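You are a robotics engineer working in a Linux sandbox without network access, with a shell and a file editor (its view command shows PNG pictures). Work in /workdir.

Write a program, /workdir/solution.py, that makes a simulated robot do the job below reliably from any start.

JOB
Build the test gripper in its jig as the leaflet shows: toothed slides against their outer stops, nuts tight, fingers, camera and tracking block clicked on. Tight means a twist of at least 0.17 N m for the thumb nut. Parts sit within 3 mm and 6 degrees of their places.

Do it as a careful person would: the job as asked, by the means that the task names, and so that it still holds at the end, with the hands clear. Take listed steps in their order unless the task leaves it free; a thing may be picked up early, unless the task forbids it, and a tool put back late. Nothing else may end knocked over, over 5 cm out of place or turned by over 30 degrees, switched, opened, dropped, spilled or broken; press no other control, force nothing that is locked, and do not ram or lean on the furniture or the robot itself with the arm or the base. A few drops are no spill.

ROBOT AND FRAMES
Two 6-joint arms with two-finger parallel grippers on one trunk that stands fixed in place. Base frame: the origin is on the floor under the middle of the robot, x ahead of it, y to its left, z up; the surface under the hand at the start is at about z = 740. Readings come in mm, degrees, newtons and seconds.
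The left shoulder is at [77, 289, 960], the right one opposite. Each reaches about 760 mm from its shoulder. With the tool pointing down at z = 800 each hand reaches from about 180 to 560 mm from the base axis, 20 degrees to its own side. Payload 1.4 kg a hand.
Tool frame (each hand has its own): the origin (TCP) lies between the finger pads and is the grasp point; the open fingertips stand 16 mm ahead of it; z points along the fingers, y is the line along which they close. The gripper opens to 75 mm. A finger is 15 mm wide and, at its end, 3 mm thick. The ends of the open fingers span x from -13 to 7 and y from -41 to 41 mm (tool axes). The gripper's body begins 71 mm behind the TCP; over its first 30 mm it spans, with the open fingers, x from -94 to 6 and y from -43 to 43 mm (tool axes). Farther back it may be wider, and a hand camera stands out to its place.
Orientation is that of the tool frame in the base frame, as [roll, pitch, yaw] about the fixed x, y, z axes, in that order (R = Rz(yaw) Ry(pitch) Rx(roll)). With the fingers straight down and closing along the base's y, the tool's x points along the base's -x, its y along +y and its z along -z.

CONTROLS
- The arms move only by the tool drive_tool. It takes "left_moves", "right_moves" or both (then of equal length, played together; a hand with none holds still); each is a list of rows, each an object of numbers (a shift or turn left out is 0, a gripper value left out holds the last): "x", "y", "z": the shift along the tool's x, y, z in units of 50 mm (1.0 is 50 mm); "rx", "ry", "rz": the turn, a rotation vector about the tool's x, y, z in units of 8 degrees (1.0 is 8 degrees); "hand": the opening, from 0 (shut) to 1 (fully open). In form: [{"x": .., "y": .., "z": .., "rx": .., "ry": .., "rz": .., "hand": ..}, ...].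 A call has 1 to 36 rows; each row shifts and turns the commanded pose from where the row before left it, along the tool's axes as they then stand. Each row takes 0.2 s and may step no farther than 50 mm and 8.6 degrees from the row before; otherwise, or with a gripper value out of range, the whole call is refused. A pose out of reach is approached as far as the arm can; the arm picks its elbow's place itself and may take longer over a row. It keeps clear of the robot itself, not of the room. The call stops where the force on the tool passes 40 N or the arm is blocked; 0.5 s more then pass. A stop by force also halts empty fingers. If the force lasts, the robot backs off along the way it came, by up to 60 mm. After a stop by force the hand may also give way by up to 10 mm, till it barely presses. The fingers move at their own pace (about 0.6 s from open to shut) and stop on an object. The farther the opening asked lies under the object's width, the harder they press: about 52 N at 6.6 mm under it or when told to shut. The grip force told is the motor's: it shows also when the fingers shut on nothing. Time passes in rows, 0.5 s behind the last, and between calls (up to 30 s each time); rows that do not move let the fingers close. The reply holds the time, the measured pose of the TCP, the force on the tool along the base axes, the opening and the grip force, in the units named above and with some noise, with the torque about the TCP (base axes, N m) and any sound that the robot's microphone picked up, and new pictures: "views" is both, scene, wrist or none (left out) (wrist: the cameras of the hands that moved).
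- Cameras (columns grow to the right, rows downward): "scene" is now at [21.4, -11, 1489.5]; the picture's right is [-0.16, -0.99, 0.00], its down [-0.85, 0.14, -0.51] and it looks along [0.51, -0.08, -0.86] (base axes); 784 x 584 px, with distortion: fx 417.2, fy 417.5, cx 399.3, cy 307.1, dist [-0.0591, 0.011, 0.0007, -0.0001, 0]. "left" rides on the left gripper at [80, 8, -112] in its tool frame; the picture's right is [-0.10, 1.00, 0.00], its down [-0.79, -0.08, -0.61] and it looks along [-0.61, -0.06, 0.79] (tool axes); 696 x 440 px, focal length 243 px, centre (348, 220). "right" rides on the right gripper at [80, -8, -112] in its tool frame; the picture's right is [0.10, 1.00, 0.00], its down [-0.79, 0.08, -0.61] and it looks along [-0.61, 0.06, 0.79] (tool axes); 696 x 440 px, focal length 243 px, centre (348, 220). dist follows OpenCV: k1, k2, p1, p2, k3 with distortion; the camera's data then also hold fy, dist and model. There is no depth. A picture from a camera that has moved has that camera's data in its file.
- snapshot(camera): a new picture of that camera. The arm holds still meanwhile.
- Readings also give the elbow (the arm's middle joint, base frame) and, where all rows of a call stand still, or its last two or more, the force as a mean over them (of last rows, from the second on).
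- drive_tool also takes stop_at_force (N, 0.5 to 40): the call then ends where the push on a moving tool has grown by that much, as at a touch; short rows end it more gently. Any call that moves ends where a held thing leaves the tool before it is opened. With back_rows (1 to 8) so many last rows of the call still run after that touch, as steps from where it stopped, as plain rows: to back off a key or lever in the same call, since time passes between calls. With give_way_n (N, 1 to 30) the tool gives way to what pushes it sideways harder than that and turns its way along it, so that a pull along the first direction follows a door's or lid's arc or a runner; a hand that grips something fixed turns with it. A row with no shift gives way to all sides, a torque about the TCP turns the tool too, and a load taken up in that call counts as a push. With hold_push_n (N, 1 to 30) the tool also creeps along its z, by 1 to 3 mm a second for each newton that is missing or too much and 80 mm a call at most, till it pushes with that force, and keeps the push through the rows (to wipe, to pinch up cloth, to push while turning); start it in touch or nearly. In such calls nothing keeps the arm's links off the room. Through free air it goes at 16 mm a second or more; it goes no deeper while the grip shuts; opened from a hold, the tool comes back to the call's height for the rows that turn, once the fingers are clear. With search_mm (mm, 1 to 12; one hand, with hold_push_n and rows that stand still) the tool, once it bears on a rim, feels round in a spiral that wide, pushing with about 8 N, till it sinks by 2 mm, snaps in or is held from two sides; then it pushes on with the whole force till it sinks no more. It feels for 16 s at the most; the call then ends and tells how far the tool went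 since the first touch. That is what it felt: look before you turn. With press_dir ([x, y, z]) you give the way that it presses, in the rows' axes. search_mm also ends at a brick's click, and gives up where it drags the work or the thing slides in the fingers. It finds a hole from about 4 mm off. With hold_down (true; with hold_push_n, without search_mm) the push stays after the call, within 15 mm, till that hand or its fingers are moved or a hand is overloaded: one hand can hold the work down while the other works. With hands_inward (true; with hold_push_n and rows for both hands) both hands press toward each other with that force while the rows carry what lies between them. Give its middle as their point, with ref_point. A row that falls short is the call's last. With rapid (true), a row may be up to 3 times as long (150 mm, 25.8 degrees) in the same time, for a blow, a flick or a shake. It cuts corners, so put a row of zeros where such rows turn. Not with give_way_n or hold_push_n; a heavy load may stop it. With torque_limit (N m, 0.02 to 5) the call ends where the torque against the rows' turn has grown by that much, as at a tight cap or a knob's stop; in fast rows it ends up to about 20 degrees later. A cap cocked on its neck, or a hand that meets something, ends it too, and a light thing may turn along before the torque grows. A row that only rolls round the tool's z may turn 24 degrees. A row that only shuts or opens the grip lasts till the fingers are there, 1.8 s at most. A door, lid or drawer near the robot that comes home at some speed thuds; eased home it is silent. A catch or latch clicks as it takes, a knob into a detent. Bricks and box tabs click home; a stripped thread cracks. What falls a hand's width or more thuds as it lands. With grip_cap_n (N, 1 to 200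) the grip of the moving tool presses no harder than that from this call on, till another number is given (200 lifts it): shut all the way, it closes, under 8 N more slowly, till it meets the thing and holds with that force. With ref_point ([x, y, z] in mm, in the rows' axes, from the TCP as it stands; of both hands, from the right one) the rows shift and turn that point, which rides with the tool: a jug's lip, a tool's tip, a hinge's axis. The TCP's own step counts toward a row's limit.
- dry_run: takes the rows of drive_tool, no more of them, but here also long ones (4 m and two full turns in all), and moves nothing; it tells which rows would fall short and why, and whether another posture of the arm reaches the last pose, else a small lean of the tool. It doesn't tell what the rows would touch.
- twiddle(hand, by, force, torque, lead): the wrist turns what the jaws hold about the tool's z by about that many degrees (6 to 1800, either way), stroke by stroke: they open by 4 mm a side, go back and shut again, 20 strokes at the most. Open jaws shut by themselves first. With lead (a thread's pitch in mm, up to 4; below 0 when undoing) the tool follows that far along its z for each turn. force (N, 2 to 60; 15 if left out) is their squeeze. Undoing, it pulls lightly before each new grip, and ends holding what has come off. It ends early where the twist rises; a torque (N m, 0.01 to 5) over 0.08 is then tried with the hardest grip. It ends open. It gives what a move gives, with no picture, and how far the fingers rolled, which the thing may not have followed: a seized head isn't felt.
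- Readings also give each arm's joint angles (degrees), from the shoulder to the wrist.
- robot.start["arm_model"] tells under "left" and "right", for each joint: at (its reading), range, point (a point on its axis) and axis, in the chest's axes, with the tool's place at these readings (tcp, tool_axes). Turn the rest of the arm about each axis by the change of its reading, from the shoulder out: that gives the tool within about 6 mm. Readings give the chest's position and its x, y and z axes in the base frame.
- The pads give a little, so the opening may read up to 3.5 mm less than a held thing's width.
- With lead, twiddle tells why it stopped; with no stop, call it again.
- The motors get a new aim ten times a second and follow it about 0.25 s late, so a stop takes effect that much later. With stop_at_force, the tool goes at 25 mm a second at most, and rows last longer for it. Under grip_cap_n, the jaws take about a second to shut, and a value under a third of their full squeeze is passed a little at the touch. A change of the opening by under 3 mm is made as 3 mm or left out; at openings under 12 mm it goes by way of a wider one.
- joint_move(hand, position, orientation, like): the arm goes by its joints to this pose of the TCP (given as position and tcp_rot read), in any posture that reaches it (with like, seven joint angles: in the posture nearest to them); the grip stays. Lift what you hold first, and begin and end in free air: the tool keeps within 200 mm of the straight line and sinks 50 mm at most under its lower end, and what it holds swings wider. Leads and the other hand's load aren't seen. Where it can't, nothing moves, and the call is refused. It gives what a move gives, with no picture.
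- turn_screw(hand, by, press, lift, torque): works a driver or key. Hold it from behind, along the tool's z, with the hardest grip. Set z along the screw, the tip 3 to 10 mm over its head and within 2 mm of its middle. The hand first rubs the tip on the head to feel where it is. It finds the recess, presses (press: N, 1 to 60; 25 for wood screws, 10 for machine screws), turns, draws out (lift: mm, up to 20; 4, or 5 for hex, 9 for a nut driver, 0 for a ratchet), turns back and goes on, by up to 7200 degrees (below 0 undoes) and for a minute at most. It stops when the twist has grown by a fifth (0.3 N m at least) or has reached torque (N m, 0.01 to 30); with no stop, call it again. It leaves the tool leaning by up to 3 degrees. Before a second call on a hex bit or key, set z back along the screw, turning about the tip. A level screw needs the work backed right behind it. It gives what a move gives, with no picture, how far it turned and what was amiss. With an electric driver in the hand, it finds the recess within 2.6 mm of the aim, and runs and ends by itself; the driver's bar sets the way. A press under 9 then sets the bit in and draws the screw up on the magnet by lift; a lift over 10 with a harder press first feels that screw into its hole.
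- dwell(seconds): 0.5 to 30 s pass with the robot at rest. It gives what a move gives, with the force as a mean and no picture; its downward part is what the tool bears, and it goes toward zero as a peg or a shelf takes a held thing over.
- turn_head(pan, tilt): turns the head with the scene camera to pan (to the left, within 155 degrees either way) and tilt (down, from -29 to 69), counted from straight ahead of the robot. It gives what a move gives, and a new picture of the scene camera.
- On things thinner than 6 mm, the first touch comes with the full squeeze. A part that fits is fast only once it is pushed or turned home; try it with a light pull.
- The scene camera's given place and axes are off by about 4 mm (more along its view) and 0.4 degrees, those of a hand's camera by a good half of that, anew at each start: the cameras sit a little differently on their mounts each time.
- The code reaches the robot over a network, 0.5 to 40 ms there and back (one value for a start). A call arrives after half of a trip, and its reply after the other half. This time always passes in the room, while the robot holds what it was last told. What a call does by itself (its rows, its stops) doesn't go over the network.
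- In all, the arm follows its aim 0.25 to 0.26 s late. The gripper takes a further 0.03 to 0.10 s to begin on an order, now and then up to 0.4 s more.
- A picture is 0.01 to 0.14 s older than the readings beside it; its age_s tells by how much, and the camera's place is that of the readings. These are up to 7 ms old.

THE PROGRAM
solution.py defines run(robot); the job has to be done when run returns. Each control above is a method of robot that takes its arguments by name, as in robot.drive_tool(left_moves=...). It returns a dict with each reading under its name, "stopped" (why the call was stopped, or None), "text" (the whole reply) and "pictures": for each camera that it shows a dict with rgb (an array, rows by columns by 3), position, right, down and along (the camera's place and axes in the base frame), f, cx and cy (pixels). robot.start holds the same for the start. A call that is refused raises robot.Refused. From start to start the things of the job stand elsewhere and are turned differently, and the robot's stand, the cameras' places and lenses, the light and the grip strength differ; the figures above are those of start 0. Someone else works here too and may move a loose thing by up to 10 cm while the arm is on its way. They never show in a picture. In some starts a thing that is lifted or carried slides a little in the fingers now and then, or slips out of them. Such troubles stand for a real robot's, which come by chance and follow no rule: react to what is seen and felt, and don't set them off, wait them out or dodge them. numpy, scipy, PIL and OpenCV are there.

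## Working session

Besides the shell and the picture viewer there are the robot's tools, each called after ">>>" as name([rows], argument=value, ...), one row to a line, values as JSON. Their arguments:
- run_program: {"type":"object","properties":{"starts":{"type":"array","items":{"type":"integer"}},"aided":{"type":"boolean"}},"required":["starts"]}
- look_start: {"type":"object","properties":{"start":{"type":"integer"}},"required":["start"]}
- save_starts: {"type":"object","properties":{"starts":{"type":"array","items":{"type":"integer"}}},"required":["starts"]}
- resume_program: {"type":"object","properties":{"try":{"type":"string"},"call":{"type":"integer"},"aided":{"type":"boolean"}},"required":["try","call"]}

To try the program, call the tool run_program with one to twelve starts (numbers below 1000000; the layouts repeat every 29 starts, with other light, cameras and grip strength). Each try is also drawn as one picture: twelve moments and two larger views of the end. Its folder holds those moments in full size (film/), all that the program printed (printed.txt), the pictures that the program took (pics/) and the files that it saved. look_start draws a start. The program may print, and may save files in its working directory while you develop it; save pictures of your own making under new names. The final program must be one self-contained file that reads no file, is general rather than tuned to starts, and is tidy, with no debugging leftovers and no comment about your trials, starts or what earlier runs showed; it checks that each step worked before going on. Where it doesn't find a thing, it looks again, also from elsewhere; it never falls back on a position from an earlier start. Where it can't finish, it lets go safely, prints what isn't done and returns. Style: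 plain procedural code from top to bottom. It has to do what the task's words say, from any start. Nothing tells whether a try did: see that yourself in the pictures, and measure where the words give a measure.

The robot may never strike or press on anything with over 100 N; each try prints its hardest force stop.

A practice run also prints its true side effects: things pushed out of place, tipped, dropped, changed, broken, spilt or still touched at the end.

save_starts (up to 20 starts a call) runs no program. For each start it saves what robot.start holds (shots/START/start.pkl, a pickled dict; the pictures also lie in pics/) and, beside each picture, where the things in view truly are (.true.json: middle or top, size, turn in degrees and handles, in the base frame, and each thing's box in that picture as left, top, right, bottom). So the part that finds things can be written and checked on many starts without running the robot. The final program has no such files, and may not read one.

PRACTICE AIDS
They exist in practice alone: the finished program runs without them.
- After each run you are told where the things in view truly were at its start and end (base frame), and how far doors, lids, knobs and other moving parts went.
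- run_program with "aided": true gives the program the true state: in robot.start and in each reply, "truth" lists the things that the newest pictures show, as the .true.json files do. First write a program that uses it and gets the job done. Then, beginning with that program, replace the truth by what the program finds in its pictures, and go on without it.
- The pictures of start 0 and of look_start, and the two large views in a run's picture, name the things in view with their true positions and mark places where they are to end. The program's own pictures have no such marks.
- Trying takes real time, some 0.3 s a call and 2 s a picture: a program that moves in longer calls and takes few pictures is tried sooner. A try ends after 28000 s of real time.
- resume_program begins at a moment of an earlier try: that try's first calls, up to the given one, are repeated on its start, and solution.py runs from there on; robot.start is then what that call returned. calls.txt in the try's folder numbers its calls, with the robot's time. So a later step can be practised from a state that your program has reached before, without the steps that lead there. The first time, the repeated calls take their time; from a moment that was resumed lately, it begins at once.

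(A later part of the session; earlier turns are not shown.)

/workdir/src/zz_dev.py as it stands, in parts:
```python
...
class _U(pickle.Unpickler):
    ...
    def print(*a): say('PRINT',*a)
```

```bash
cd /workdir; cat src/k_work.py
```

```text
# ---------------------------------------------------------------------------
# Taking hold of a part, setting it down and letting go
# The joints trail their aim by friction. After a run-up they do so alike each time, so it can be allowed for.
# ---------------------------------------------------------------------------

RAKE_PUSH = 5.0


def run_up(hand, near, goal, opening):
    """A joint offset from which every joint comes to near the way it goes on to the goal."""
    q, around = readings_for(hand, near), surroundings(hand)
    back = readings_for(hand, between(near, goal, -1 / gap(near, goal)[0])) - q
    for distance in (15, 25, 35):
        offset = np.where(back > 0, 1, -1) * np.maximum(distance * np.abs(back), 2 * SLACK + 0.3)
        offset = np.clip(q + offset, JOINT_LOW + 1, JOINT_HIGH - 1) - q
        if room_at(hand, q + offset, around, opening, 10.0) > 5:
            break
    return offset


def note_lag(hand, share=0.6):
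    arm = ARMS[hand]
    arm["lag"] = share * (arm["q"] - aimed_at(hand)) + (1 - share) * arm.get("lag", 0)


def line_up(hand, near, goal, opening=None):
    """Goes to near on the way to a goal, with a run-up, and notes the lag."""
    q = readings_for(hand, near)
    ARMS[hand]["run-up"] = run_up(hand, near, goal, opening)
    travel(hand, q + ARMS[hand]["run-up"], opening)
    move(hand, [q], NEAR)
    note_lag(hand, 1)


def close_in(hand, near, goal):
    """Goes back to repeat the run-up, and on through near to the goal."""
    arm, q = ARMS[hand], readings_for(hand, near)
    path = np.vstack([q, q + arm["run-up"], q, straight(hand, near, goal)])
    move(hand, path - arm["lag"], NEAR)


def go_straight(hand, goal, pace=NEAR):
    move(hand, straight(hand, place_of(hand), goal), pace)


def tool_for(thing, T):
    """The pose to ask of a hand so that the part it holds comes to a pose."""
    return T @ inverse(from_twist(ARMS[thing["parent"]]["errors"][JITTER]) @ thing["pose"])


def face(thing, hand, near, goal, opening):
    """Lines a hand up for a part, and makes sure that the part is still there."""
    before = place_of(thing)
    park(OTHER[hand])
    line_up(hand, near, goal, opening)
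    look(hand)
    if not thing["seen"]:
        lose(thing)
    if not thing["seen"] or gap(before, place_of(thing))[0] > 6:
        raise Trouble(f"the {thing['kind']} is not where it was")


def note_handling(thing):
    """Keeps the head camera's last picture from before a kind of part is first moved."""
    WORLD["handled"].setdefault(thing["kind"], WORLD["picture"])


def reach_for(thing, plan):
    """Sets the open jaws round a part."""
    hand, goal = plan["hand"], place_of(thing) @ plan["tool"]
    face(thing, hand, standoff(goal), goal, plan["opening"])
    for allowed in (1.2, 1.6, 2.2, 3.0):
        goal = place_of(thing) @ plan["tool"]
        close_in(hand, standoff(goal), goal)
        note_lag(hand)
        look(hand)
        say('  at grasp: miss',to_twist(inverse(place_of(thing) @ plan["tool"]) @ place_of(hand)),'lag',ARMS[hand]['lag'])
        miss = length((inverse(place_of(thing) @ plan["tool"]) @ place_of(hand))[:3, 3] * [1, 0.7, 1])
        if thing["seen"] is False or miss > 8:
            break
        if miss < allowed:
            return
    raise Trouble(f"the jaws did not get round the {thing['kind']}")


def grip(thing, plan):
    """Shuts the jaws on a part, which they centre and turn square to themselves."""
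    hand = plan["hand"]
    note_handling(thing)
    set_jaws(hand, 0)
    say('  width',ARMS[hand]["opening"],plan["width"],DEV['last'][hand+'_grasp_force'])
    excess = ARMS[hand]["opening"] - plan["width"]
    if not -5 < excess < (15 if plan["to"] is None else 2.5):
        set_jaws(hand, plan["opening"])
        raise Trouble(f"the jaws did not close on the {thing['kind']} as planned")
    hand_over(thing, hand)
    ARMS[hand]["width"] = ARMS[hand]["opening"]
    if excess > 2.5:
        return loosen(thing, place_of(hand), [2, 2, 2, 6, 6, 6])
    frame = thing["pose"] @ plan["grip"]
    pinched = turn_onto(frame[:3, 1], Y_AXIS) @ frame
    pinched[:3, 3] = frame[:3, 3] * [1, 0, 1]
    if gap(frame, pinched)[1] > 5:
        thing["pose"] = pinched @ inverse(plan["grip"])
        loosen(thing, place_of(hand), [2, 0, 2, 0, 5, 0])
    loosen(thing, place_of(hand), [0.3, 3, 0.3, 4, 1, 4])
    hold_to(thing, plan["grip"], pinched, [50, 0.3, 50, 1.1, 50, 1.1])
    if KINDS[thing["kind"]].get("rolls"):
        loosen(thing, place_of(thing), [0, 0, 0, 0, 0, 6])


def check_hold(thing):
    """Looks at the part in the hand; returns whether it has slid."""
    hand, before = thing["parent"], thing["pose"]
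    look(hand)
    if ARMS[hand]["opening"] < 1.5:
        forget(thing)
    if held_by(hand) is not thing or ARMS[hand]["opening"] < ARMS[hand]["width"] - 3:
        raise Trouble(f"the {thing['kind']} slipped out of the hand")
    distance, angle = gap(before, thing["pose"])
    if thing["kind"] == "nut" and angle > 3:
        raise Trouble("the nut has turned in the jaws, and its tilt can't be told from above")
    return distance > 1.5 or angle > 1.5


def pick(thing, plan, shunned):
    """Takes a part and lifts it; a grasp that fails is noted among the shunned."""
    hand = plan["hand"]
    shunned.append(plan["tool"])
    reach_for(thing, plan)
    grip(thing, plan)
    shunned.pop()
    go_straight(hand, shift(z=plan["lift"]) @ place_of(hand))
    check_hold(thing)
    say('  in hand',thing['seen'],to_twist(plan["tool"] @ thing["pose"]),np.sqrt(np.diag(WORLD['cov'])[thing['slot']]))


def let_go(hand, opening, falls=0.0):
    """Opens the jaws, draws them back and looks at what they held, which may fall by so much."""
    thing = held_by(hand)
    if thing:
        hand_over(thing, None)
        thing.pop("play", None)
        thing["pose"] = shift(z=-falls) @ thing["pose"]
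        loosen(thing, np.eye(4), [0.7, 0.7, 0.7 + falls / 3, 1.5, 1.5, 1.5])
    set_jaws(hand, opening)
    go_straight(hand, standoff(place_of(hand)))
    look(hand)


def set_down(thing, T, opening):
    """Stands a held part on the table."""
    hand = thing["parent"]
    for _ in range(3):
        line_up(hand, tool_for(thing, shift(z=15) @ T), tool_for(thing, T))
        if not check_hold(thing):
            break
    close_in(hand, tool_for(thing, shift(z=15) @ T), tool_for(thing, shift(z=-2.5) @ T))
    let_go(hand, opening)
    if not thing["seen"]:
        lose(thing)


def rake(thing, hand, tool, way):
    """Draws a part over the table with the tips of the shut jaws on its top."""
    face(thing, hand, shift(z=20) @ place_of(thing) @ tool, place_of(thing) @ tool, 0)
    note_handling(thing)
    start = place_of(thing) @ tool
    close_in(hand, shift(z=20) @ start, start)
    path = np.vstack([aimed_at(hand), straight(hand, start, shift(*way) @ start) - ARMS[hand]["lag"]])
    pull = RAKE_PUSH * (0.4 * unit(way) - UP)
    aims = [loaded(hand, q, true_frames(hand, q)[6][:3, 3], pull if i else -RAKE_PUSH * UP) for i, q in enumerate(path)]
    lose(thing)
    move(hand, aims[:1] + aims + [path[-1], raised(hand, path[-1], 30)], NEAR / 2)


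# ---------------------------------------------------------------------------
# Fitting a part into its seat
# ---------------------------------------------------------------------------

HOVER, DIP = 9.0, 6.0  # how far above the work the run-up ends, and how far into it a first try goes
SNAP_PUSHES = (14, 18, 22, 27, 32)
PECKS = [(0, 0), (0, 0), (-1.5, 0), (1.5, 0), (0, 1.2), (0, -1.2), (-3, 0), (3, 0), (-1.5, 1.2), (1.5, -1.2),
         (-1.5, -1.2), (1.5, 1.2)]  # along and across the camera's line of sight, along which it judges worst


def seat_of(step, turn=np.eye(4)):
    return place_of(WORLD["built"][step["on"]]) @ step["seat"] @ turn


def miss_of(thing, step):
    """How a part stands as against the nearest of its seats: a shift and a turn in the seat's axes."""
    return min((to_twist(inverse(seat) @ place_of(thing)) for seat in seat_of(step, alike(step["kind"]))),
               key=lambda twist: length(twist[3:]))


def loaded(hand, q, point, force, torque=(0, 0, 0)):
    """The aim with which an arm that is held at q bears on a point with a force and a torque, in base axes."""
    rates = joint_rates(hand, true_frames(hand, q), point)
    torques = np.degrees(rates[:3].T @ force) / 1000 + rates[3:].T @ torque
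    return q + torques * (1 / STIFFNESS + np.maximum(ARMS[hand]["errors"][SAG], 0))


def note_touch():
    """The housing has some play in the jig, and the slides have some along their guides."""
    loosen(WORLD["housing"], np.eye(4), [0.15, 0.15, 0.02, 0.03, 0.03, 0.1])
    for slide in things_of("slide"):
        if slide["parent"] is WORLD["housing"]:
            loosen(slide, place_of(slide), [0.4, 0, 0, 0, 0, 0])


def press(thing, q, force, wiggle=0.0):
    """Bears down on a held part from an aim, wiggling it round and about its axis. The load is taken off again
    within the call, or the arm would count as blocked."""
    hand, point = thing["parent"], place_of(thing)[:3, 3]
    sways = wiggle * rz(np.arange(0, 720, 90) if wiggle else np.zeros(2))[:, :3, 0]
    twists = 0.03 * wiggle * np.sin(np.arange(len(sways)))
    path = [loaded(hand, q, point, sway - force * UP, twist * UP) for sway, twist in zip(sways, twists)]
    steady = loaded(hand, q, point, -force * UP)
    drive(hand, [steady] + path + [steady, q], CARRY)
    note_touch()


def has_snapped(step):
    return step["snaps"] and WORLD["snapped"]


def enter(thing, step, turn, peck):
    """One try at starting a held part into its seat; returns whether it went in."""
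    hand, entry = thing["parent"], step["entry"]
    started = (entry + max(entry - DIP, step["free"])) / 2

    def at(height):
        return tool_for(thing, shift(*peck, height) @ seat_of(step, turn))

    for allowed in (0.8, 1.0, 1.3, 2.0, 3.0):
        close_in(hand, at(entry + HOVER), at(entry + 4))
        note_lag(hand)
        check_hold(thing)
        say('  hover',peck,miss_of(thing,step),ARMS[hand]['lag'])
        if length((place_of(thing) - shift(*peck) @ seat_of(step))[:2, 3]) < allowed:
            break
    path = straight(hand, place_of(hand), at(entry - DIP)) - ARMS[hand]["lag"]
    move(hand, path, NEAR)
    note_touch()
    check_hold(thing)
    say('  dip',miss_of(thing,step))
    if miss_of(thing, step)[2] > started:
        press(thing, path[-1], 5 if thing["shape"]["reach"] < 45 else 3, 1.5)
        check_hold(thing)
        say('  nudged',miss_of(thing,step))
    return miss_of(thing, step)[2] < started or has_snapped(step)


def push_home(thing, step, turn, height):
    """Leads a started part down to a height over its seat and pushes it if need be; returns whether it is home."""
    hand = thing["parent"]
    path = straight(hand, place_of(hand), tool_for(thing, shift(z=height - 1) @ seat_of(step, turn))) - ARMS[hand]["lag"]
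    move(hand, path, NEAR)
    for force in (0, 6) + (SNAP_PUSHES if step["snaps"] else (8, 10)):
        if force:
            press(thing, path[-1], force, 1.5 * (force <= 10))
        check_hold(thing)
        say('  pushed',force,miss_of(thing,step),ARMS[hand]['force'])
        over = miss_of(thing, step)[2] - height
        if WORLD["snapped"] if step["snaps"] else over < (2.5 if force else 1.5):
            return True
        if force > 6 and over > step["free"] + 4:
            break
    return False


def lowest_hold(thing, step, turn, opening):
    """How far over its seat a part has to be let go for the jaws to stay clear of the work."""
    around = thing_shapes()
    for height in np.arange(0, step["drop"], 1.0):
        tool = shift(z=height) @ seat_of(step, turn) @ inverse(thing["pose"])
        if all(clearance(jaw_shapes(tool, width), around, 1.0) > 0.7 for width in (ARMS[thing["parent"]]["opening"], opening)):
            return height
    return step["drop"]


def build_on(thing, step):
    """Notes a part as part of the work."""
    mate = WORLD["built"][step["on"]]
    hand_over(thing, mate)
    thing.pop("play", None)
    seat = min(step["seat"] @ alike(step["kind"]), key=lambda seat: gap(seat, thing["pose"])[1])
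    loosen(thing, np.eye(4), [0.2, 0.2, 0.2 + abs(miss_of(thing, step)[2]), 0.3, 0.3, 0.3])
    hold_to(thing, np.eye(4), seat, [0.3, 0.3, 0.3, 0.4, 0.4, 0.7])
    WORLD["built"][step["label"]] = thing
    note_touch()


def put_in(thing, step, plan):
    """Fits a held part into its seat and lets go of it."""
    hand, turn, jams = thing["parent"], alike(step["kind"])[plan["seat"]], 0
    for _ in range(3):
        near = tool_for(thing, shift(z=step["entry"] + HOVER + 3) @ seat_of(step, turn))
        line_up(hand, near, shift(z=-10) @ near)
        if not check_hold(thing):
            break
    sight = rz(heading((place_of(thing) - place_of(hand) @ CAMERA_MOUNT[hand])[:, 3]))[:2, :2]
    for peck in PECKS:
        if enter(thing, step, turn, sight @ peck):
            if step["kind"] == "nut":
                return let_go(hand, plan["release"])
            height = lowest_hold(thing, step, turn, plan["release"])
            thing["play"] = [0, 0, 3, 0, 0, 0]
            if push_home(thing, step, turn, height):
                if step["snaps"]:
                    build_on(thing, step)
                return let_go(hand, plan["release"], max(0.0, miss_of(thing, step)[2]))
            go_straight(hand, tool_for(thing, shift(z=step["entry"] + HOVER) @ seat_of(step, turn)))
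            del thing["play"]
            jams += 1
            if jams == 3:
                break
    raise Trouble(f"the {step['label']} does not go in")


def snap_on(thing, step, plan):
    """Once a part has been heard to snap on it belongs to the work, whatever comes after, and is never pulled at."""
    WORLD["snapped"] = False
    try:
        put_in(thing, step, plan)
    finally:
        if WORLD["snapped"] and step["label"] not in WORLD["built"]:
            forget(thing)
            THINGS.append(thing)
            build_on(thing, step)
```

```bash
cd /workdir; cat src/c_kit.py | sed -n 150,290p; cat src/l_nuts.py
```

```text
    return [((0, 0, z), axis, diameter, cost) for axis in ring(1, 0, 2 * count)[:count]]


def and_higher(grips):
    """The grips with copies higher up, which keep the corner of a leaning fingertip off what lies below."""
    return [(point + rise * UP, axis, width, cost + rise / 2) for point, axis, width, cost in grips for rise in (0, 2, 4)]


# A kind: its shape, colours (the main one first), how many turns about z look alike, the spots that tell its faces apart, and its grips.
# Some may roll between the jaws, some are as likely to lie as to stand, and some have faint edges, being of nearly the
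# table's colour.
KINDS = {
    "table": dict(shape=shape(box(-360, 360, -650, 650, -25, 0)), colours=[PLAIN], turns=2),
    "jig": dict(shape=jig_shape(), colours=[GREY], turns=2),
    "housing": dict(shape=housing_shape(), colours=[GREY], turns=1),
    "rack": dict(shape=rack_shape(), colours=[GREY], turns=1),
    "leaflet": dict(shape=leaflet_shape(), colours=[GREY, BLUE, ORANGE, GREEN], turns=1),
    "servo": dict(shape=servo_shape(), colours=[GREY, ORANGE], turns=1,
                  grips=flat_grips([(10, 0, 26)], 40, 22) + flat_grips([(10, 0, 30)], 40, 22, cost=3)),
    "card": dict(shape=card_shape(), colours=[GREEN, GREY, YELLOW], turns=2, faint=True,
                 grips=flat_grips([(0, 0, 31)], 8, 30) + flat_grips([(-2, 0, 35), (0, 0, 35), (2, 0, 35)], None, 30, cost=6)),
    "deck": dict(shape=deck_shape(), colours=[BLUE], turns=2,
                 grips=flat_grips([(0, -38, 15), (0, 38, 15)], 20) + flat_grips([(-28, 0, 15), (28, 0, 15)], None, 54)),
    "pinion": dict(shape=pinion_shape(), colours=[YELLOW], turns=4, rolls=True, glitters=True,
                   tones=np.vstack([hole_tones(19.1, 2, 6, UP), hole_tones(0, 2, 7, -UP)]),
                   grips=and_higher(flat_grips([(0, 0, 14.5)], 14, 14)) + round_grips(3.6, 28, 6, 3)
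                   + flat_grips([(0, 0, 9.5)], None, None, 19)),
    "slide": dict(shape=slide_shape(), colours=[YELLOW], turns=1,
                  grips=and_higher(flat_grips([(0, 0, 21)], 9.9, 9.9)) + flat_grips([(0, -14, 3.8)], 16, None, 7.6)
                  + flat_grips([(-25, -17, 3.8)], None, 11.6, 7.6) + flat_grips([(0, 1, 3.8)], 16, cost=6)),
    "cover": dict(shape=cover_shape(), colours=[GREY], turns=2, rolls=True,
                  grips=and_higher(round_grips(11, 22.7, 6)) + flat_grips([(0, -38, 2), (0, 38, 2)], 20, None, 4.1)),
    "nut": dict(shape=nut_shape(), colours=[YELLOW], turns=24,
                tones=np.vstack([hole_tones(16, 1, 8, UP), hole_tones(0, 1, 5.5, -UP)]),
                grips=round_grips(11.5, 25, 12) + round_grips(7.5, 25, 4, 12) + flat_grips([(0, 0, 8)], None, None, 16)),
    "block": dict(shape=block_shape(), colours=[GREY], turns=1, tones=marker_tones(), faint=True,
                  grips=flat_grips([(0, 0, 13)], 24, 24, 23.6) + flat_grips([(0, 0, 19.5)], 24, 24, cost=8)),
    "camera": dict(shape=camera_shape(), colours=[GREY], turns=4, tones=camera_tones(), lies=True, faint=True,
                   grips=flat_grips([(0, 0, 12.5)], 24, 24) + flat_grips([(0, 0, 19)], 24, 24, cost=8)),
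    "finger": dict(shape=finger_shape(), colours=[BLUE], turns=1, lies=True,
                   grips=flat_grips([(-9, 0, 44)], 8.1, 16) + flat_grips([(0, 0, 8.5)], 18.2, 16)
                   + flat_grips([(-9, -3, 44), (-9, 3, 44)], 8.1, cost=4) + flat_grips([(0, -3, 8.5), (0, 3, 8.5)], 18.2, cost=4)
                   + flat_grips([(-7.5, -3, 27), (-7.5, 3, 27)], None, None, 54, cost=8)),
    "tip": dict(shape=tip_shape(), colours=[ORANGE], turns=2, tones=tip_tones(),
                grips=flat_grips([(0, 0, 10)], 14, 22, 18)),
}

CARD_IN_RACK = shift(-55.3, 0, 5)


def leaflet_step(label, kind, on, seat, entry, free=0, drop=0, snaps=False):
    """A part with its seat on an earlier one. Then, as heights over the seat: where it first meets the work, to where
    it goes in freely, and from where it may be let go. Last, whether it has to snap on."""
    return dict(label=label, kind=kind, on=on, seat=seat, entry=entry, free=free, drop=drop, snaps=snaps)


STEPS = [
    leaflet_step("servo", "servo", "housing", shift(0, 0, 11), 23, drop=10),
    leaflet_step("driver card", "card", "housing", shift(-26.3, 0, 10), 24, drop=5),
    leaflet_step("guide deck", "deck", "housing", shift(0, 0, 34.8), 37),
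    leaflet_step("pinion", "pinion", "housing", shift(0, 0, 51), 12, drop=3),
    leaflet_step("left slide", "slide", "housing", rz(180) @ shift(38.3, 0, 51.3), 8, drop=2),
    leaflet_step("right slide", "slide", "housing", shift(38.3, 0, 51.3), 8, drop=2),
    leaflet_step("cover", "cover", "housing", shift(0, 0, 59.8), 12.2),
    leaflet_step("far thumb nut", "nut", "housing", shift(0, 38, 64), 8, free=6),
    leaflet_step("near thumb nut", "nut", "housing", shift(0, -38, 64), 8, free=6),
    leaflet_step("tracking block", "block", "housing", shift(-70, 0, 34), 10, free=4, snaps=True),
    leaflet_step("wrist camera", "camera", "housing", shift(70, 0, 34), 10, free=4, snaps=True),
    leaflet_step("left finger", "finger", "left slide", shift(0, 0, 13.4), 12, free=4, snaps=True),
    leaflet_step("right finger", "finger", "right slide", shift(0, 0, 13.4), 12, free=4, snaps=True),
    leaflet_step("left fingertip", "tip", "left finger", shift(-9, 0, 38.6), 16),
    leaflet_step("right fingertip", "tip", "right finger", shift(-9, 0, 38.6), 16),
]


def step_named(label):
    return next(step for step in STEPS if step["label"] == label)


def alike(kind):
    """The turns about its z after which a part looks and fits the same."""
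    return rz(np.arange(KINDS[kind]["turns"]) * 360 / KINDS[kind]["turns"])


def rights_itself(kind, up, slope):
    """Whether a part that lies with this side up has its weight raised by any tilt of this slope."""
    body = KINDS[kind]["shape"]
    heights = apply(turn_onto(up, UP), body["hull"] - body["balance"]) @ np.vstack([UP, unit(ring(slope, 1, 16))]).T
    return heights.min(0).argmax() == 0


def standing(kind, T):
    """A part turned as at a pose, with its middle over the origin and its lowest point level with it."""
    body = KINDS[kind]["shape"]
    return shift(*-apply(T, body["centre"])[:2], -apply(T, body["hull"])[:, 2].min()) @ T


def resting_poses(kind):
    """The ways in which a part can lie on a level top, upright first."""
    if "rests" not in KINDS[kind]:
        body, ups = KINDS[kind]["shape"], [UP]
        faces = ConvexHull(body["hull"] - body["balance"]).equations
        for up in -faces[np.argsort(-faces[:, 3]), :3] if "grips" in KINDS[kind] else []:
            is_new = angle_between(alike(kind)[:, None, :3, :3] @ up, np.array(ups)).min() > 16
            if is_new and rights_itself(kind, up, 0.12):
                ups.append(up)
        KINDS[kind]["rests"] = [standing(kind, turn_onto(up, UP)) for up in ups]
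    return KINDS[kind]["rests"]


def tipped_poses(kind, rest, tilt):
    """The poses on a level top, tilted so far from a way of lying, from which a part falls back into it."""
    body, poses = KINDS[kind]["shape"], []
    for side in range(0, 360, 30) if tilt else [0]:
        turns = rz(side) @ ry(np.linspace(0, 1.2 * tilt, 7)) @ rz(-side) @ rest
        if np.diff(apply(turns, body["hull"] - body["balance"])[..., 2].min(1) - turns[:, 2, 3]).max() <= 0:
            poses.append(standing(kind, turns[5]))
    return poses


def tumbled_poses(kind):
    """All clearly different turns of a part about its middle, beginning with those in which it can lie."""
    turns = [rz(yaw) @ rest for rest in resting_poses(kind) for yaw in range(0, 360, 24)]
    kept = turns[:1]
    for T in turns + [pose(R) for R in Rotation.random(600, 0).as_matrix()]:
        if turns_between(np.array(kept), T @ alike(kind)).min() > 20:
            kept.append(T)
    return np.array([shift(*-apply(T, KINDS[kind]["shape"]["centre"])) @ T for T in kept])


def steady_poses(kind):
    """The ways of lying that rest on a flat face and are not easily upset."""
    return [rest for rest in resting_poses(kind)
            if np.abs(rest[2, :3]).max() > 0.999 and rights_itself(kind, rest[2, :3], 0.43)]


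# ---------------------------------------------------------------------------
# The thumb nuts: a leaning hand turns them stroke by stroke about their studs
# ---------------------------------------------------------------------------

STROKE_STEP, NUT_OPENING, NUT_PITCH = 7.0, 41.0, 1.0
TIGHT_AFTER = {0.4: 1, 0.22: 3, 0.17: 8}  # so many strokes with such a twist, in N m as read, make a nut tight


def plan_strokes(nut, step):
    """The hand and the tool's poses on the seated nut, in clockwise order, of the longest free stroke."""
    around, choices = thing_shapes(nut) + WORLD["clutter"], []
    for hand, lean in itertools.product(HANDS, range(10, 61, 10)):
        tools = rz(-np.arange(0, 480, STROKE_STEP)) @ shift(z=14) @ ry(180 - lean) @ shift(1.5, 0, -11)
        q, count = readings_for(hand, seat_of(step, tools)), 0
        for i in range(len(tools)):
            free = (joint_room(q[i]) > 7 and q[i, 2] > 55 and trunk_room(hand, q[i]) > 10
                    and clearance(arm_shapes(hand, q[i], NUT_OPENING), around, 2.5) >= 2.5)
            count = min(count + 1, 18) if free else 0
            if count > 3:
                cost = lean / 10 - count + np.maximum(80 - q[i + 1 - count:i + 1, 2], 0).mean() / 8
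                choices.append((cost, hand, tools[i + 1 - count:i + 1]))
    if not choices:
        raise Trouble(f"there is no room to turn the {step['label']}")
    return min(choices, key=lambda choice: choice[0])[1:]


def stroke(nut, step, hand, tools):
    """Grips the nut and turns it, lets go and swings back over it; returns the twist at the stroke's end."""
    arm, seat = ARMS[hand], shift(z=max(0.0, miss_of(nut, step)[2])) @ seat_of(step)
    move(hand, [readings_for(hand, seat @ tools[0]) - arm["lag"]], NEAR)
    note_lag(hand, 0.4)
    set_jaws(hand, 0)
    gripped = abs(arm["opening"] - 24) < 3
    reply = drive(hand, readings_for(hand, seat @ tools), TRAVEL) if gripped else None
    turned = np.argmin([gap(seat @ tool, place_of(hand))[1] for tool in tools])
    set_jaws(hand, NUT_OPENING)
    move(hand, readings_for(hand, shift(z=10) @ seat @ tools[turned::-1]) - arm["lag"], TRAVEL)
    if not gripped:
        raise Trouble(f"the jaws missed the {step['label']}")
    say('  stroke',turned,reply[hand + "_wrist_torque"],arm['lag'])
    return reply[hand + "_wrist_torque"][2]


def screw_down(nut, step):
    """Turns a nut that stands on its stud until it is down and tight."""
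    hand, tools = plan_strokes(nut, step)
    park(OTHER[hand])
    first = shift(z=miss_of(nut, step)[2]) @ seat_of(step, tools[0])
    line_up(hand, shift(z=10) @ first, first, NUT_OPENING)
    per_stroke = NUT_PITCH * STROKE_STEP * (len(tools) - 1) / 360
    say('  strokes',hand,len(tools),angle_between(tools[0][:3,2],-UP),readings_for(hand,seat_of(step,tools[[0,-1]])))
    twists = []
    for count in range(int((miss_of(nut, step)[2] + 3) / per_stroke * 1.3) + 10):
        if count % 4 == 0:
            loosen(nut, np.eye(4), [0.2, 0.2, 0.3 + 4 * per_stroke, 0.5, 0.5, 0])
            look(hand)
            say('  nut',nut['seen'],miss_of(nut,step))
            if nut["seen"] is False or length(miss_of(nut, step)[:2]) > 3:
                raise Trouble(f"the {step['label']} is off its stud")
        twists.append(stroke(nut, step, hand, tools))
        if any(np.sum(np.array(twists) > twist) >= strokes for twist, strokes in TIGHT_AFTER.items()):
            loosen(nut, np.eye(4), [0.2, 0.2, 1, 0.5, 0.5, 0])
            go_straight(hand, standoff(place_of(hand)))
            look(hand)
            return
    raise Trouble(f"the {step['label']} does not get tight")


def retighten(attempt):
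    """The second nut may settle the stack under the first."""
    screw_down(WORLD["built"]["far thumb nut"], step_named("far thumb nut"))
```

```bash
cd /workdir; cat src/h_move.py; cat src/zz_dev.py; cat x/full.py; cat tr
```

```text
# ---------------------------------------------------------------------------
# Moving an arm; paths are lists of joint readings
# ---------------------------------------------------------------------------

TRAVEL, CARRY, NEAR = 40.0, 30.0, 10.0  # millimetres a row
ROW_UNITS = np.array([50, 50, 50, 8, 8, 8])
STRETCHED = 32.0  # an arm whose elbow has been straighter than this takes longer to come to rest
ARM_TO_ARM = 25.0  # kept between the arms on top of any other margin


def call(control, driven=(), **arguments):
    try:
        reply = getattr(WORLD["robot"], control)(**arguments)
    except WORLD["robot"].Refused as refusal:
        raise Trouble(f"the robot refused a call: {refusal}") from refusal
    WORLD["snapped"] |= any(line.startswith("heard") and "snap" in line for line in reply["text"].splitlines())
    if "left_position" in reply:
        take_readings(reply, driven)
    return reply


def aimed_at(hand):
    return joints_for(hand, ARMS[hand]["aim"])


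def in_steps(hand, start, end, pace):
    """The joint angles on from start to end, in steps of at most pace millimetres and a like turn."""
    tools = link_frames(hand, np.linspace(start, end, 7))[6]
    distance, angle = 6 * np.max([gap(a, b) for a, b in zip(tools, tools[1:])], 0)
    return np.linspace(start, end, 2 + int(max(distance / pace, angle / min(7.5, pace / 4))))[1:]


def rows_through(aim, tools):
    """The rows that lead an aim through tool poses, rounded as the robot rounds them, and the aim after each."""
    rows, aims = [], []
    for T in tools:
        twist = to_twist(inverse(aim) @ T)
        twist = np.r_[twist[:3].round(1), twist[3:].round(2)]
        aim = aim @ from_twist(twist)
        rows.append(dict(zip(("x", "y", "z", "rx", "ry", "rz"), (twist / ROW_UNITS).tolist())))
        aims.append(aim)
    return rows, aims


def reset_aim(hand, reply):
    """After a stop the arm's aim is not known; a move by the joints to where it stands sets it anew."""
    ARMS[hand]["aim"] = read_pose(reply, hand)
    with contextlib.suppress(Trouble):
        call("joint_move", [hand], hand=hand, position=reply[hand + "_position"], orientation=reply[hand + "_tcp_rot"],
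             like=reply[hand + "_joint angles"])


def drive(hand, path, pace, opening=None, **options):
    """Leads the arm's aim along a path and lets the arm settle; the reply tells whether it was stopped."""
    arm, joints = ARMS[hand], [aimed_at(hand)]
    for q in path:
        if joint_room(q) < -1:
            raise Trouble(f"the {hand} arm can't reach as far as it should")
        joints += list(in_steps(hand, joints[-1], q, pace))
    pause = 8 if min(q[2] for q in joints) < STRETCHED else 1
    rows, aims = rows_through(arm["aim"], link_frames(hand, np.array(joints[1:] + joints[-1:] * pause))[6])
    if opening is not None:
        rows[0]["hand"] = float(np.clip(opening / WIDE_OPEN, 0, 1))
    for first in range(0, len(rows), 36):
        reply = call("drive_tool", [hand], **{hand + "_moves": rows[first:first + 36]}, **options)
        arm["aim"] = aims[first:first + 36][-1]
        if reply["stopped"] or "out of reach" in reply["text"]:
            if "left the tool" in reply["text"]:
                forget(held_by(hand))
            reset_aim(hand, reply)
            return dict(reply, stopped=reply["stopped"] or "it fell short")
    return reply


def move(hand, path, pace, opening=None):
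    """A drive that is to meet nothing."""
    stopped = drive(hand, path, pace, opening)["stopped"]
    if stopped:
        raise Trouble(f"the {hand} arm was stopped: {stopped}")


def set_jaws(hand, opening):
    row = dict(hand=float(np.clip(opening / WIDE_OPEN, 0, 1)))
    for _ in range(3):
        reply = call("drive_tool", **{hand + "_moves": [row, {}, {}]})
        if not reply["stopped"]:
            return
        reset_aim(hand, reply)
    raise Trouble(f"the {hand} jaws were stopped: {reply['stopped']}")


def straight(hand, start, end):
    """The path on which the tool goes straight from one true pose to another."""
    count = 2 + int(gap(start, end)[0] / 12)
    return readings_for(hand, np.array([between(start, end, f) for f in np.linspace(0, 1, count)[1:]]))


def surroundings(hand, *but):
    return thing_shapes(*but) + WORLD["clutter"], arm_shapes(OTHER[hand])


def room_at(hand, q, around, opening, enough):
    """How far the arm, with what it holds, is from all round it at these readings."""
    shapes = arm_shapes(hand, q, opening)
    return min(clearance(shapes, around[0], enough), clearance(shapes, around[1], enough + ARM_TO_ARM) - ARM_TO_ARM,
               trunk_room(hand, q) + 20)


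def is_free(hand, path, around, opening, margins):
    """Whether a path keeps its margins, which hold at its start and its end and widen away from them."""
    spacing = 6.0
    steps = np.vstack([in_steps(hand, a, b, spacing) for a, b in zip(path, path[1:])])
    i = 0
    while i < len(steps):
        needed = min(25.0, margins[0] + 0.2 * spacing * i, margins[1] + 0.2 * spacing * (len(steps) - 1 - i))
        room = room_at(hand, steps[i], around, opening, 90.0)
        if room < needed:
            return False
        i += 1 + int((room - 0.7 * needed) / (1.5 * spacing))
    return True


def raised(hand, q, height):
    """Readings near q at which the tool is higher by so much."""
    for _ in range(3):
        rates = joint_rates(hand, link_frames(hand, q), link_frames(hand, q)[6][:3, 3])
        q = q + rates.T @ np.linalg.solve(rates @ rates.T + 0.5 * np.eye(6), [0, 0, height / 3, 0, 0, 0])
    return np.clip(q, JOINT_LOW + 2, JOINT_HIGH - 5)


def parked(hand):
    return joints_for(hand, shift(230, -500 * SIDE[hand], 1010) @ rz(-45 * SIDE[hand]) @ DOWN)


def free_path(hand, goal, opening):
    """A path to the goal that keeps clear of everything; None if there is none."""
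    start, around = ARMS[hand]["q"], surroundings(hand)
    margins = [min(room, 0.4 * room) - 2 for room in (room_at(hand, q, around, opening, 30.0) for q in (start, goal))]
    heights = [(0, 0), (40, 40), (80, 80), (30, 130), (130, 30), (140, 140)]
    for middle in ([], [raised(hand, (start + goal) / 2, 160)], [parked(hand)]):
        for first, last in heights:
            path = [raised(hand, start, first)] * (first > 0) + middle + [raised(hand, goal, last)] * (last > 0) + [goal]
            if is_free(hand, [start] + path, around, opening, margins):
                return path
    return None


def travel(hand, goal, opening=None):
    """Takes the arm to these readings round all that is known."""
    if np.abs(goal - ARMS[hand]["q"]).max() > 1.5 or opening is not None:
        path = free_path(hand, goal, max(ARMS[hand]["opening"], opening or 0))
        if path is None:
            raise Trouble(f"the {hand} arm found no free way")
        move(hand, path, CARRY if held_by(hand) else TRAVEL, opening)


def park(hand):
    travel(hand, parked(hand))


# ======== development harness (not part of the final program) ========
import builtins, pickle, time, os, sys, traceback
np.set_printoptions(suppress=True,precision=2,linewidth=200,legacy='1.25')
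DEV=dict(n=0,out=None,views=0,log=[],t0=time.time(),time=0,keep=False)
def say(*a):
    if DEV['out'] is None: DEV['out']=open('out.txt','w')
    builtins.print(f"[{DEV['n']} t{DEV['time']:.0f} r{time.time()-DEV['t0']:.0f}]",*a,file=DEV['out'],flush=True)
_call=call
def call(control,driven=(),**k):
    r=_call(control,driven,**k); DEV['n']+=1; DEV['time']=r.get('time',DEV['time'])
    if r.get('truth') is not None: DEV['truth']=r['truth']
    extra=[l for l in r['text'].split('\n') if l and not l.startswith(('time','left_','right_','chest','head pan','stops so far')) and 'joints allow a turn' not in l]
    if control!='snapshot' and (extra or r['stopped']): say('  TEXT',r['stopped'],extra)
    DEV['last']=r
    return r
def state():
    return dict(ARMS=ARMS,THINGS=[{k:v for k,v in t.items()} for t in THINGS] and THINGS,WORLD=dict({k:v for k,v in WORLD.items() if k!='robot'},handled={k:(v if k==list(WORLD['handled'])[-1] else None) for k,v in WORLD['handled'].items()}),n=DEV['n'])
class _P(pickle.Pickler):
    def persistent_id(s,o):
        if isinstance(o,dict) and 'probes' in o:
            return next((k for k in KINDS if KINDS[k]['shape'] is o),None)
class _U(pickle.Unpickler):
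    def persistent_load(s,k): return KINDS[k]['shape']
def checkpoint(name,**extra):
    _P(open(f'ck_{name}.pkl','wb')).dump(dict(state(),**extra)); say('CHECKPOINT',name,'call',DEV['n'])
def restore(robot,path):
    d=_U(open(path,'rb')).load(); ARMS.clear(); ARMS.update(d['ARMS']); THINGS[:]=d['THINGS']; WORLD.clear(); WORLD.update(d['WORLD'],robot=robot); DEV['n']=d['n']; DEV['last']=robot and robot.start; return d
_look=look
def look(camera):
    before=list(THINGS); v=_look(camera)
    gone=[t['kind'] for t in before if not any(t is u for u in THINGS)]
    say('  look',camera,' '.join(DEV.pop('ms',[])),('GONE '+str(gone)) if gone else '')
    DEV['views']+=1
    S=blockers(v); names=[next((k for k in KINDS if KINDS[k]['shape'] is b),None) for b,T in S]
    pickle.dump(dict(camera=camera,C=camera_located(v)[0],told=v['told'],f=v['f'],centre=v['centre'],things=[(n,T) for n,(b,T) in zip(names,S) if n],
        hands={h:(place_of(h),ARMS[h]['opening']) for h in HANDS},png=cv2.imencode('.jpg',v['rgb'],[1,96,cv2.IMWRITE_JPEG_SAMPLING_FACTOR,0x111111])[1]),open(f"v{DEV['n']:04d}.pkl",'wb'))
    return v
_recognise=recognise
def recognise(view,patch):
    t0=time.time(); t=_recognise(view,patch)
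    say('  recognise',patch['place'].round(),round(patch['area']),patch['colours'],'->',t and (t['kind'],t['pose'][2,:3].round(2)),round(time.time()-t0,1)); return t
def report():
    for h in HANDS: say(h,'\n',ARMS[h]['errors'][:4])
    for t in THINGS: say(t['kind'],middle_of(t).round(1),round(heading(place_of(t)[:3,0]),1),place_of(t)[2,:3])
def rel(thing,step):
    H=WORLD['housing']; T,rates=relative(located(H),located(thing))
    seat=min(step['seat']@alike(step['kind']),key=lambda S:gap(S,T)[1])
    return f"miss {to_twist(inverse(seat)@T)} sd {np.sqrt(np.diag(rates@WORLD['cov']@rates.T))} F {ARMS[thing['parent']]['force'] if is_held(thing) else ''}"
def brief(p):
    T=(p['to'] if p['to'] is not None else place_of(p['thing']))@p['tool']; return f"plan {p['hand']} {'SLANT' if p['to'] is None else 'seat' if p['seat'] is not None else 'regrasp'} cost {float(p['cost']):.1f} w {p['width']} {p['opening']} {p.get('release')} grip {p['grip'][:3,3]} tcp {p['tool'][:3,3]} lean {angle_between(T[:3,2],-UP):.0f} q {readings_for(p['hand'],T).round()}"
def resync():
    for hand in HANDS:
        T=link_frames(hand,ARMS[hand]['q'])[6]; T[:3,3]=T[:3,3].round(1); e=Rotation.from_matrix(T[:3,:3]).as_euler('xyz',degrees=True).round(1); T[:3,:3]=Rotation.from_euler('xyz',e,degrees=True).as_matrix()
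        call('joint_move',[hand],hand=hand,position=T[:3,3].tolist(),orientation=e.tolist()); ARMS[hand]['aim']=T
if '__file__' not in globals() or 'solution' in __file__:
    def print(*a): say('PRINT',*a)
_run=run
def run(robot):
    try: _run(robot)
    except Exception: say(traceback.format_exc())
    say('END')
#!/bin/bash
# tr RUN : troubles of each start of a run
for d in /workdir/runs/${1}_start*; do echo "== $(basename $d)"; grep -a 'PRINT\|Traceback\|Error\|CHECKPOINT\|  slide ' $d/out.txt | grep -v 'is in place' | awk '/CHECKPOINT/{c=$5; next} {print c, $0}' | sed -E 's/ r[0-9]+\]/]/; s/PRINT (Trouble: )?//; s/; the commanded pose.*//' | cut -c1-${2:-130}; done
```

```bash
cd /workdir; cat > w/pecks.py <<'E'
import sys,glob,re,collections
st=collections.defaultdict(list)
for run in sys.argv[1:]:
    for d in sorted(glob.glob(f'/workdir/runs/{run}_start*')):
        cur=None;n=0
        try: L=open(d+'/out.txt',errors='ignore').read().splitlines()
        except: continue
        for l in L:
            m=re.search(r'CHECKPOINT (s\d+)',l)
            if m:
                if cur: st[cur].append(n)
                cur=m.group(1);n=0
            if '  dip' in l: n+=1
for k,v in st.items(): print(k,' '.join(map(str,v)))
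E
python3 w/pecks.py 053 055 058; ./tr 058 150
```

```text
s0 1 1 1 1 1 1 1 1 1 1 1 1 1 2 1 1 1 1 1 1 1 1 1 1 1 1 1 1 1 1 1 1 1 1
s1 1 1 1 1 1 1 1 1 1 1 1 1 1 1 1 1 1 1 1 1 1 1 1 1 1 1 1 1 1 1 1 1 1 1
s2 1 1 1 1 1 1 1 1 1 1 1 1 1 1 1 1 1 1 1 1 1 1 1 1 1 1 1 1 1 1 1 1 1 1
s3 1 1 1 1 1 1 1 1 1 1 1 1 1 1 1 1 1 1 1 1 1 1 1 1 1 1 1 1 1 1 1 1 1 1
s4 1 1 1 1 1 1 1 1 1 1 1 1 1 1 1 1 1 1 1 1 1 2 1 1 1 1 1 1 1 1 1 1 1 1
s5 1 1 1 1 1 1 1 1 1 1 1 1 1 2 1 1 1 1 1 1 1 1 1 1 1 2 1 1 1 1 1 1 1 1
s6 1 1 1 1 1 1 1 1 1 1 1 1 1 1 1 1 1 1 1 1 1 1 1 1 1 1 1 1 1 1 1 1 1 1
s7 1 1 1 1 1 1 1 1 1 1 1 1 1 1 1 1 1 1 1 1 1 1 1 1 1 1 1 1 1 1 1 1 1 1
s8 1 1 1 1 1 1 1 1 1 1 1 1 1 1 1 1 1 1 1 1 1 1 1 1 1 1 1 1 1 1 1 1 1
s9 3 12 1 1 1 1 1 1 1 3 1 1 1 1 1 1 3 1 1 1 3 1 2 1 3 1 1 1 1 1 2 1 1
s10 1 1 1 1 1 1 1 1 1 1 1 1 1 1 1 1 3 1 1 1 1 1 1 1 1 1 1 1 1 1 1
s11 1 1 1 1 1 1 1 3 1 1 1 1 1 1 1 1 1 1 1 1 1 1 1 1 1 1 1 1 1 1 1
s12 1 1 1 1 1 1 1 1 1 1 1 1 1 1 1 1 1 1 1 1 1 1 1 1 1 1 1 1 1 1 1
s13 1 1 1 1 1 1 1 1 1 1 1 1 1 1 1 1 1 1 1 2 1 1 1 13 1 15 2 1 1 1 1
s14 2 1 1 1 1 3 1 7 1 2 1 1 1 7 2 1 1 1 3 1 1 1 1 9 1 1 2 1 1 1 2
== 058_start49
s0 [88 t200] the right arm was stopped: stopped in row 5 (right hand): the held thing left the tool
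s5 [262 t468] the right slide does not sit right.
s8 [571 t1042] the right arm was stopped: stopped in row 6 (right hand): the held thing left the tool
s15 [1006 t1845]   slide True [ 0.1   0.03  0.6  -0.41 -0.07  0.23]
s15 [1009 t1854]   slide True [-1.1  -0.12  0.75  1.24 -0.28 -0.39]
s15 [1024 t1883]   slide True [ 0.45 -0.13  0.76  1.22 -0.27 -0.38]
s15 [1024 t1883] The gripper is built.
== 058_start50
s3 [153 t294] the pinion is not where it was.
s15 [867 t1560]   slide True [-0.93  0.31  0.47 -0.6  -0.1   0.33]
s15 [870 t1569]   slide True [-1.47 -0.17  0.59  0.56 -0.05 -0.06]
s15 [886 t1601]   slide True [ 0.41 -0.18  0.59  0.54 -0.06 -0.06]
s15 [886 t1601] The gripper is built.
== 058_start51
s15 [855 t1577]   slide True [-0.19  0.09  0.34 -0.17  0.14 -0.29]
s15 [858 t1586]   slide True [-1.62 -0.33  0.75  0.38 -0.07  0.24]
s15 [872 t1615]   slide True [ 0.4  -0.32  0.75  0.36 -0.07  0.24]
s15 [872 t1615] The gripper is built.
== 058_start52
s2 [143 t284] the deck is not where it was.
s15 [929 t1741]   slide True [ 0.04  0.13  0.44 -0.85 -0.05  0.25]
s15 [932 t1750]   slide True [-1.22 -0.42  0.67  0.71 -0.18 -0.1 ]
s15 [944 t1773]   slide True [ 0.48 -0.43  0.68  0.71 -0.18 -0.1 ]
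s15 [944 t1773] The gripper is built.
== 058_start53
s13 [847 t1538] the left fingertip does not go in.
s15 [973 t1728]   slide True [-0.61  0.    0.31 -0.33 -0.02 -0.13]
s15 [976 t1736]   slide True [-2.16 -0.22  0.5   0.36 -0.05 -0.19]
s15 [980 t1748] the finger is not where it was.
s15 [984 t1759]   slide True [-2.39 -0.21  0.5   0.36 -0.05 -0.19]
s15 [998 t1791]   slide True [ 0.33 -0.22  0.5   0.36 -0.05 -0.19]
s15 [998 t1791] The gripper is built.
== 058_start55
s3 [140 t271] the pinion is not where it was.
s15 [827 t1527]   slide True [-1.34  0.03  0.22 -0.88 -0.04  0.47]
s15 [841 t1554]   slide True [ 0.17  0.04  0.23 -0.88 -0.04  0.47]
s15 [844 t1564]   slide True [-0.89 -0.6   0.68  0.59  0.21 -0.37]
s15 [844 t1564] The gripper is built.
== 058_start58
s13 [854 t1518] the left fingertip does not go in.
s15 [942 t1661]   slide True [-0.36 -0.35  0.35 -0.16 -0.01 -0.07]
s15 [945 t1671]   slide True [-0.8  -0.02  0.5  -0.1  -0.32 -0.5 ]
s15 [945 t1671] The gripper is built.
== 058_start59
s7 [245 t420] the nut is not where it was.
s15 [873 t1619]   slide True [-0.77 -0.46  0.33 -0.24  0.08  0.23]
s15 [876 t1629]   slide True [-0.63 -0.03  0.66 -0.02 -0.18 -0.39]
s15 [876 t1629] The gripper is built.
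== 058_start60
s3 [260 t480] the pinion was not found.
s3 [311 t565] the pinion is not where it was.
s15 [1084 t1998]   slide True [-0.28 -0.67  0.28  0.33  0.17  0.02]
s15 [1087 t2007]   slide True [-1.63 -0.    0.61  0.27 -0.1  -0.27]
s15 [1099 t2029]   slide True [-0.42 -0.    0.61  0.28 -0.1  -0.27]
s15 [1099 t2029] The gripper is built.
== 058_start61
s12 [763 t1422] the right arm was stopped: stopped in row 19 (right hand): the held thing left the tool
s15 [874 t1609]   slide True [ 0.24  0.17  0.49 -0.48 -0.03  0.34]
s15 [877 t1618]   slide True [-0.6  -0.07  0.51 -0.08 -0.05  0.04]
s15 [877 t1618] The gripper is built.
== 058_start62
s15 [824 t1527]   slide True [-0.57  0.16  0.48 -0.87 -0.12  0.25]
s15 [827 t1536]   slide True [-0.52 -0.29  0.66  0.2  -0.15 -0.27]
s15 [827 t1536] The gripper is built.
== 058_start63
s15 [1010 t1823]   slide True [-0.7   0.22  0.43  0.07 -0.08  0.09]
s15 [1013 t1832]   slide True [-0.27 -0.29  0.54 -0.08 -0.18 -0.38]
s15 [1013 t1832] The gripper is built.
```

```bash
cd /workdir; awk '/CHECKPOINT s5 /,/CHECKPOINT s6 /' runs/058_start49/out.txt | cut -c1-170 | head -70
```

```text
[232 t427 r425] CHECKPOINT s5 call 232
[234 t432 r428]   look scene  
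[234 t432 r429]   seated? True [281.85 -95.92 -50.71  -0.25   0.04  18.95]
[234 t432 r429] right slide plan right seat cost 35.7 w 9.9 27.9 27.9 grip [ 0.  0. 25.] tcp [ 0.   -5.17 34.82] lean 20 q [ 30.  49.  70.  45. 101.  29.]
[237 t436 r432]   look right jig67 rack61 slid74 came77 tip91 
[239 t439 r436]   look right jig64 rack63 slid76 came76 tip85 
[239 t439 r436]   at grasp: miss [-2.52 -0.98 -1.4  -0.28 -0.55 -0.18] lag [-0.37 -0.27 -0.07  0.1  -0.48 -0.34]
[241 t442 r439]   look right hous63 jig64 rack64 slid74 came79 tip90 
[241 t442 r439]   at grasp: miss [ 0.65  1.67  0.81  0.2   0.08 -0.14] lag [-0.1  -0.3   0.15 -0.11 -0.22 -0.19]
[242 t444 r442]   width 8.8 9.9 53.8
[244 t445 r445]   look right jig69 rack67 slid74 came70 tip89 
[244 t445 r445]   in hand True [-0.11  0.63  0.97 -0.05  0.34  0.42] [0.25 0.46 0.53 0.85 0.53 0.54]
[247 t451 r453]   look right hous65 jig70 rack68 deck81 slid78 slid76 came66 bloc78 pini67 
[249 t453 r459]   look right hous65 jig71 rack69 deck80 slid83 slid76 bloc77 pini60 
[249 t453 r459]   hover [0. 0.] [-1.81 -1.82 13.3  -0.04 -0.08 -0.07] [-0.17 -0.36 -0.4   0.43 -0.25 -0.38]
[251 t456 r463]   look right hous65 jig69 rack69 deck80 slid84 slid77 bloc77 pini66 
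[251 t456 r463]   hover [0. 0.] [ 0.91 -1.24  9.89 -0.04 -0.02 -0.05] [-0.17 -0.39 -0.07  0.24 -0.22 -0.29]
[253 t458 r467]   look right hous65 jig69 rack69 deck81 slid84 slid77 bloc78 pini61 
[253 t458 r467]   hover [0. 0.] [-0.73  0.21 13.33  0.28  0.31  0.07] [-0.14 -0.63  0.23 -0.02 -0.27 -0.28]
[255 t460 r469]   look right hous64 jig71 rack70 deck80 slid84 slid77 bloc76 pini64 
[255 t460 r469]   dip [-0.92 -0.26  8.25  0.02  0.12  0.14]
[257 t463 r481]   look right hous65 jig70 rack69 deck77 slid79 slid74 bloc78 pini55 tip92 
[257 t463 r481]   nudged [-2.34  0.57  0.05 -0.15  0.16  0.14]
[259 t464 r487]   look right hous66 jig71 rack70 deck78 slid79 slid75 bloc77 pini55 tip92 
[259 t464 r487]   pushed 0 [-2.39  0.65 -0.03  0.08  0.29  0.17] [0.5 0.9 2.4]
[262 t468 r496]   look right hous67 jig70 rack68 deck82 slid77 slid76 bloc81 pini57 
[262 t468 r496]   seated? True [-2.29  0.2  -0.14 -0.06  0.32  0.04]
[262 t468 r496] PRINT Trouble: the right slide does not sit right.
[264 t472 r502]   look scene  
[266 t477 r507]   look right hous63 jig59 deck80 slid70 pini49 tip85 
[266 t477 r508]   search seat (0.7659990287251466, (0.9227799227799228, 0.8633333333333333), array([-1.4 , -0.31,  1.52,  2.09,  0.04, -0.5 ]))
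[266 t477 r508]   seated? None [-1.25 -0.4   1.67  2.1  -0.05 -0.78]
[266 t477 r508]   seated? None [-1.25 -0.4   1.67  2.1  -0.05 -0.78]
[266 t477 r508] PRINT The right slide is in place.
[266 t477 r508] CHECKPOINT s6 call 266
```

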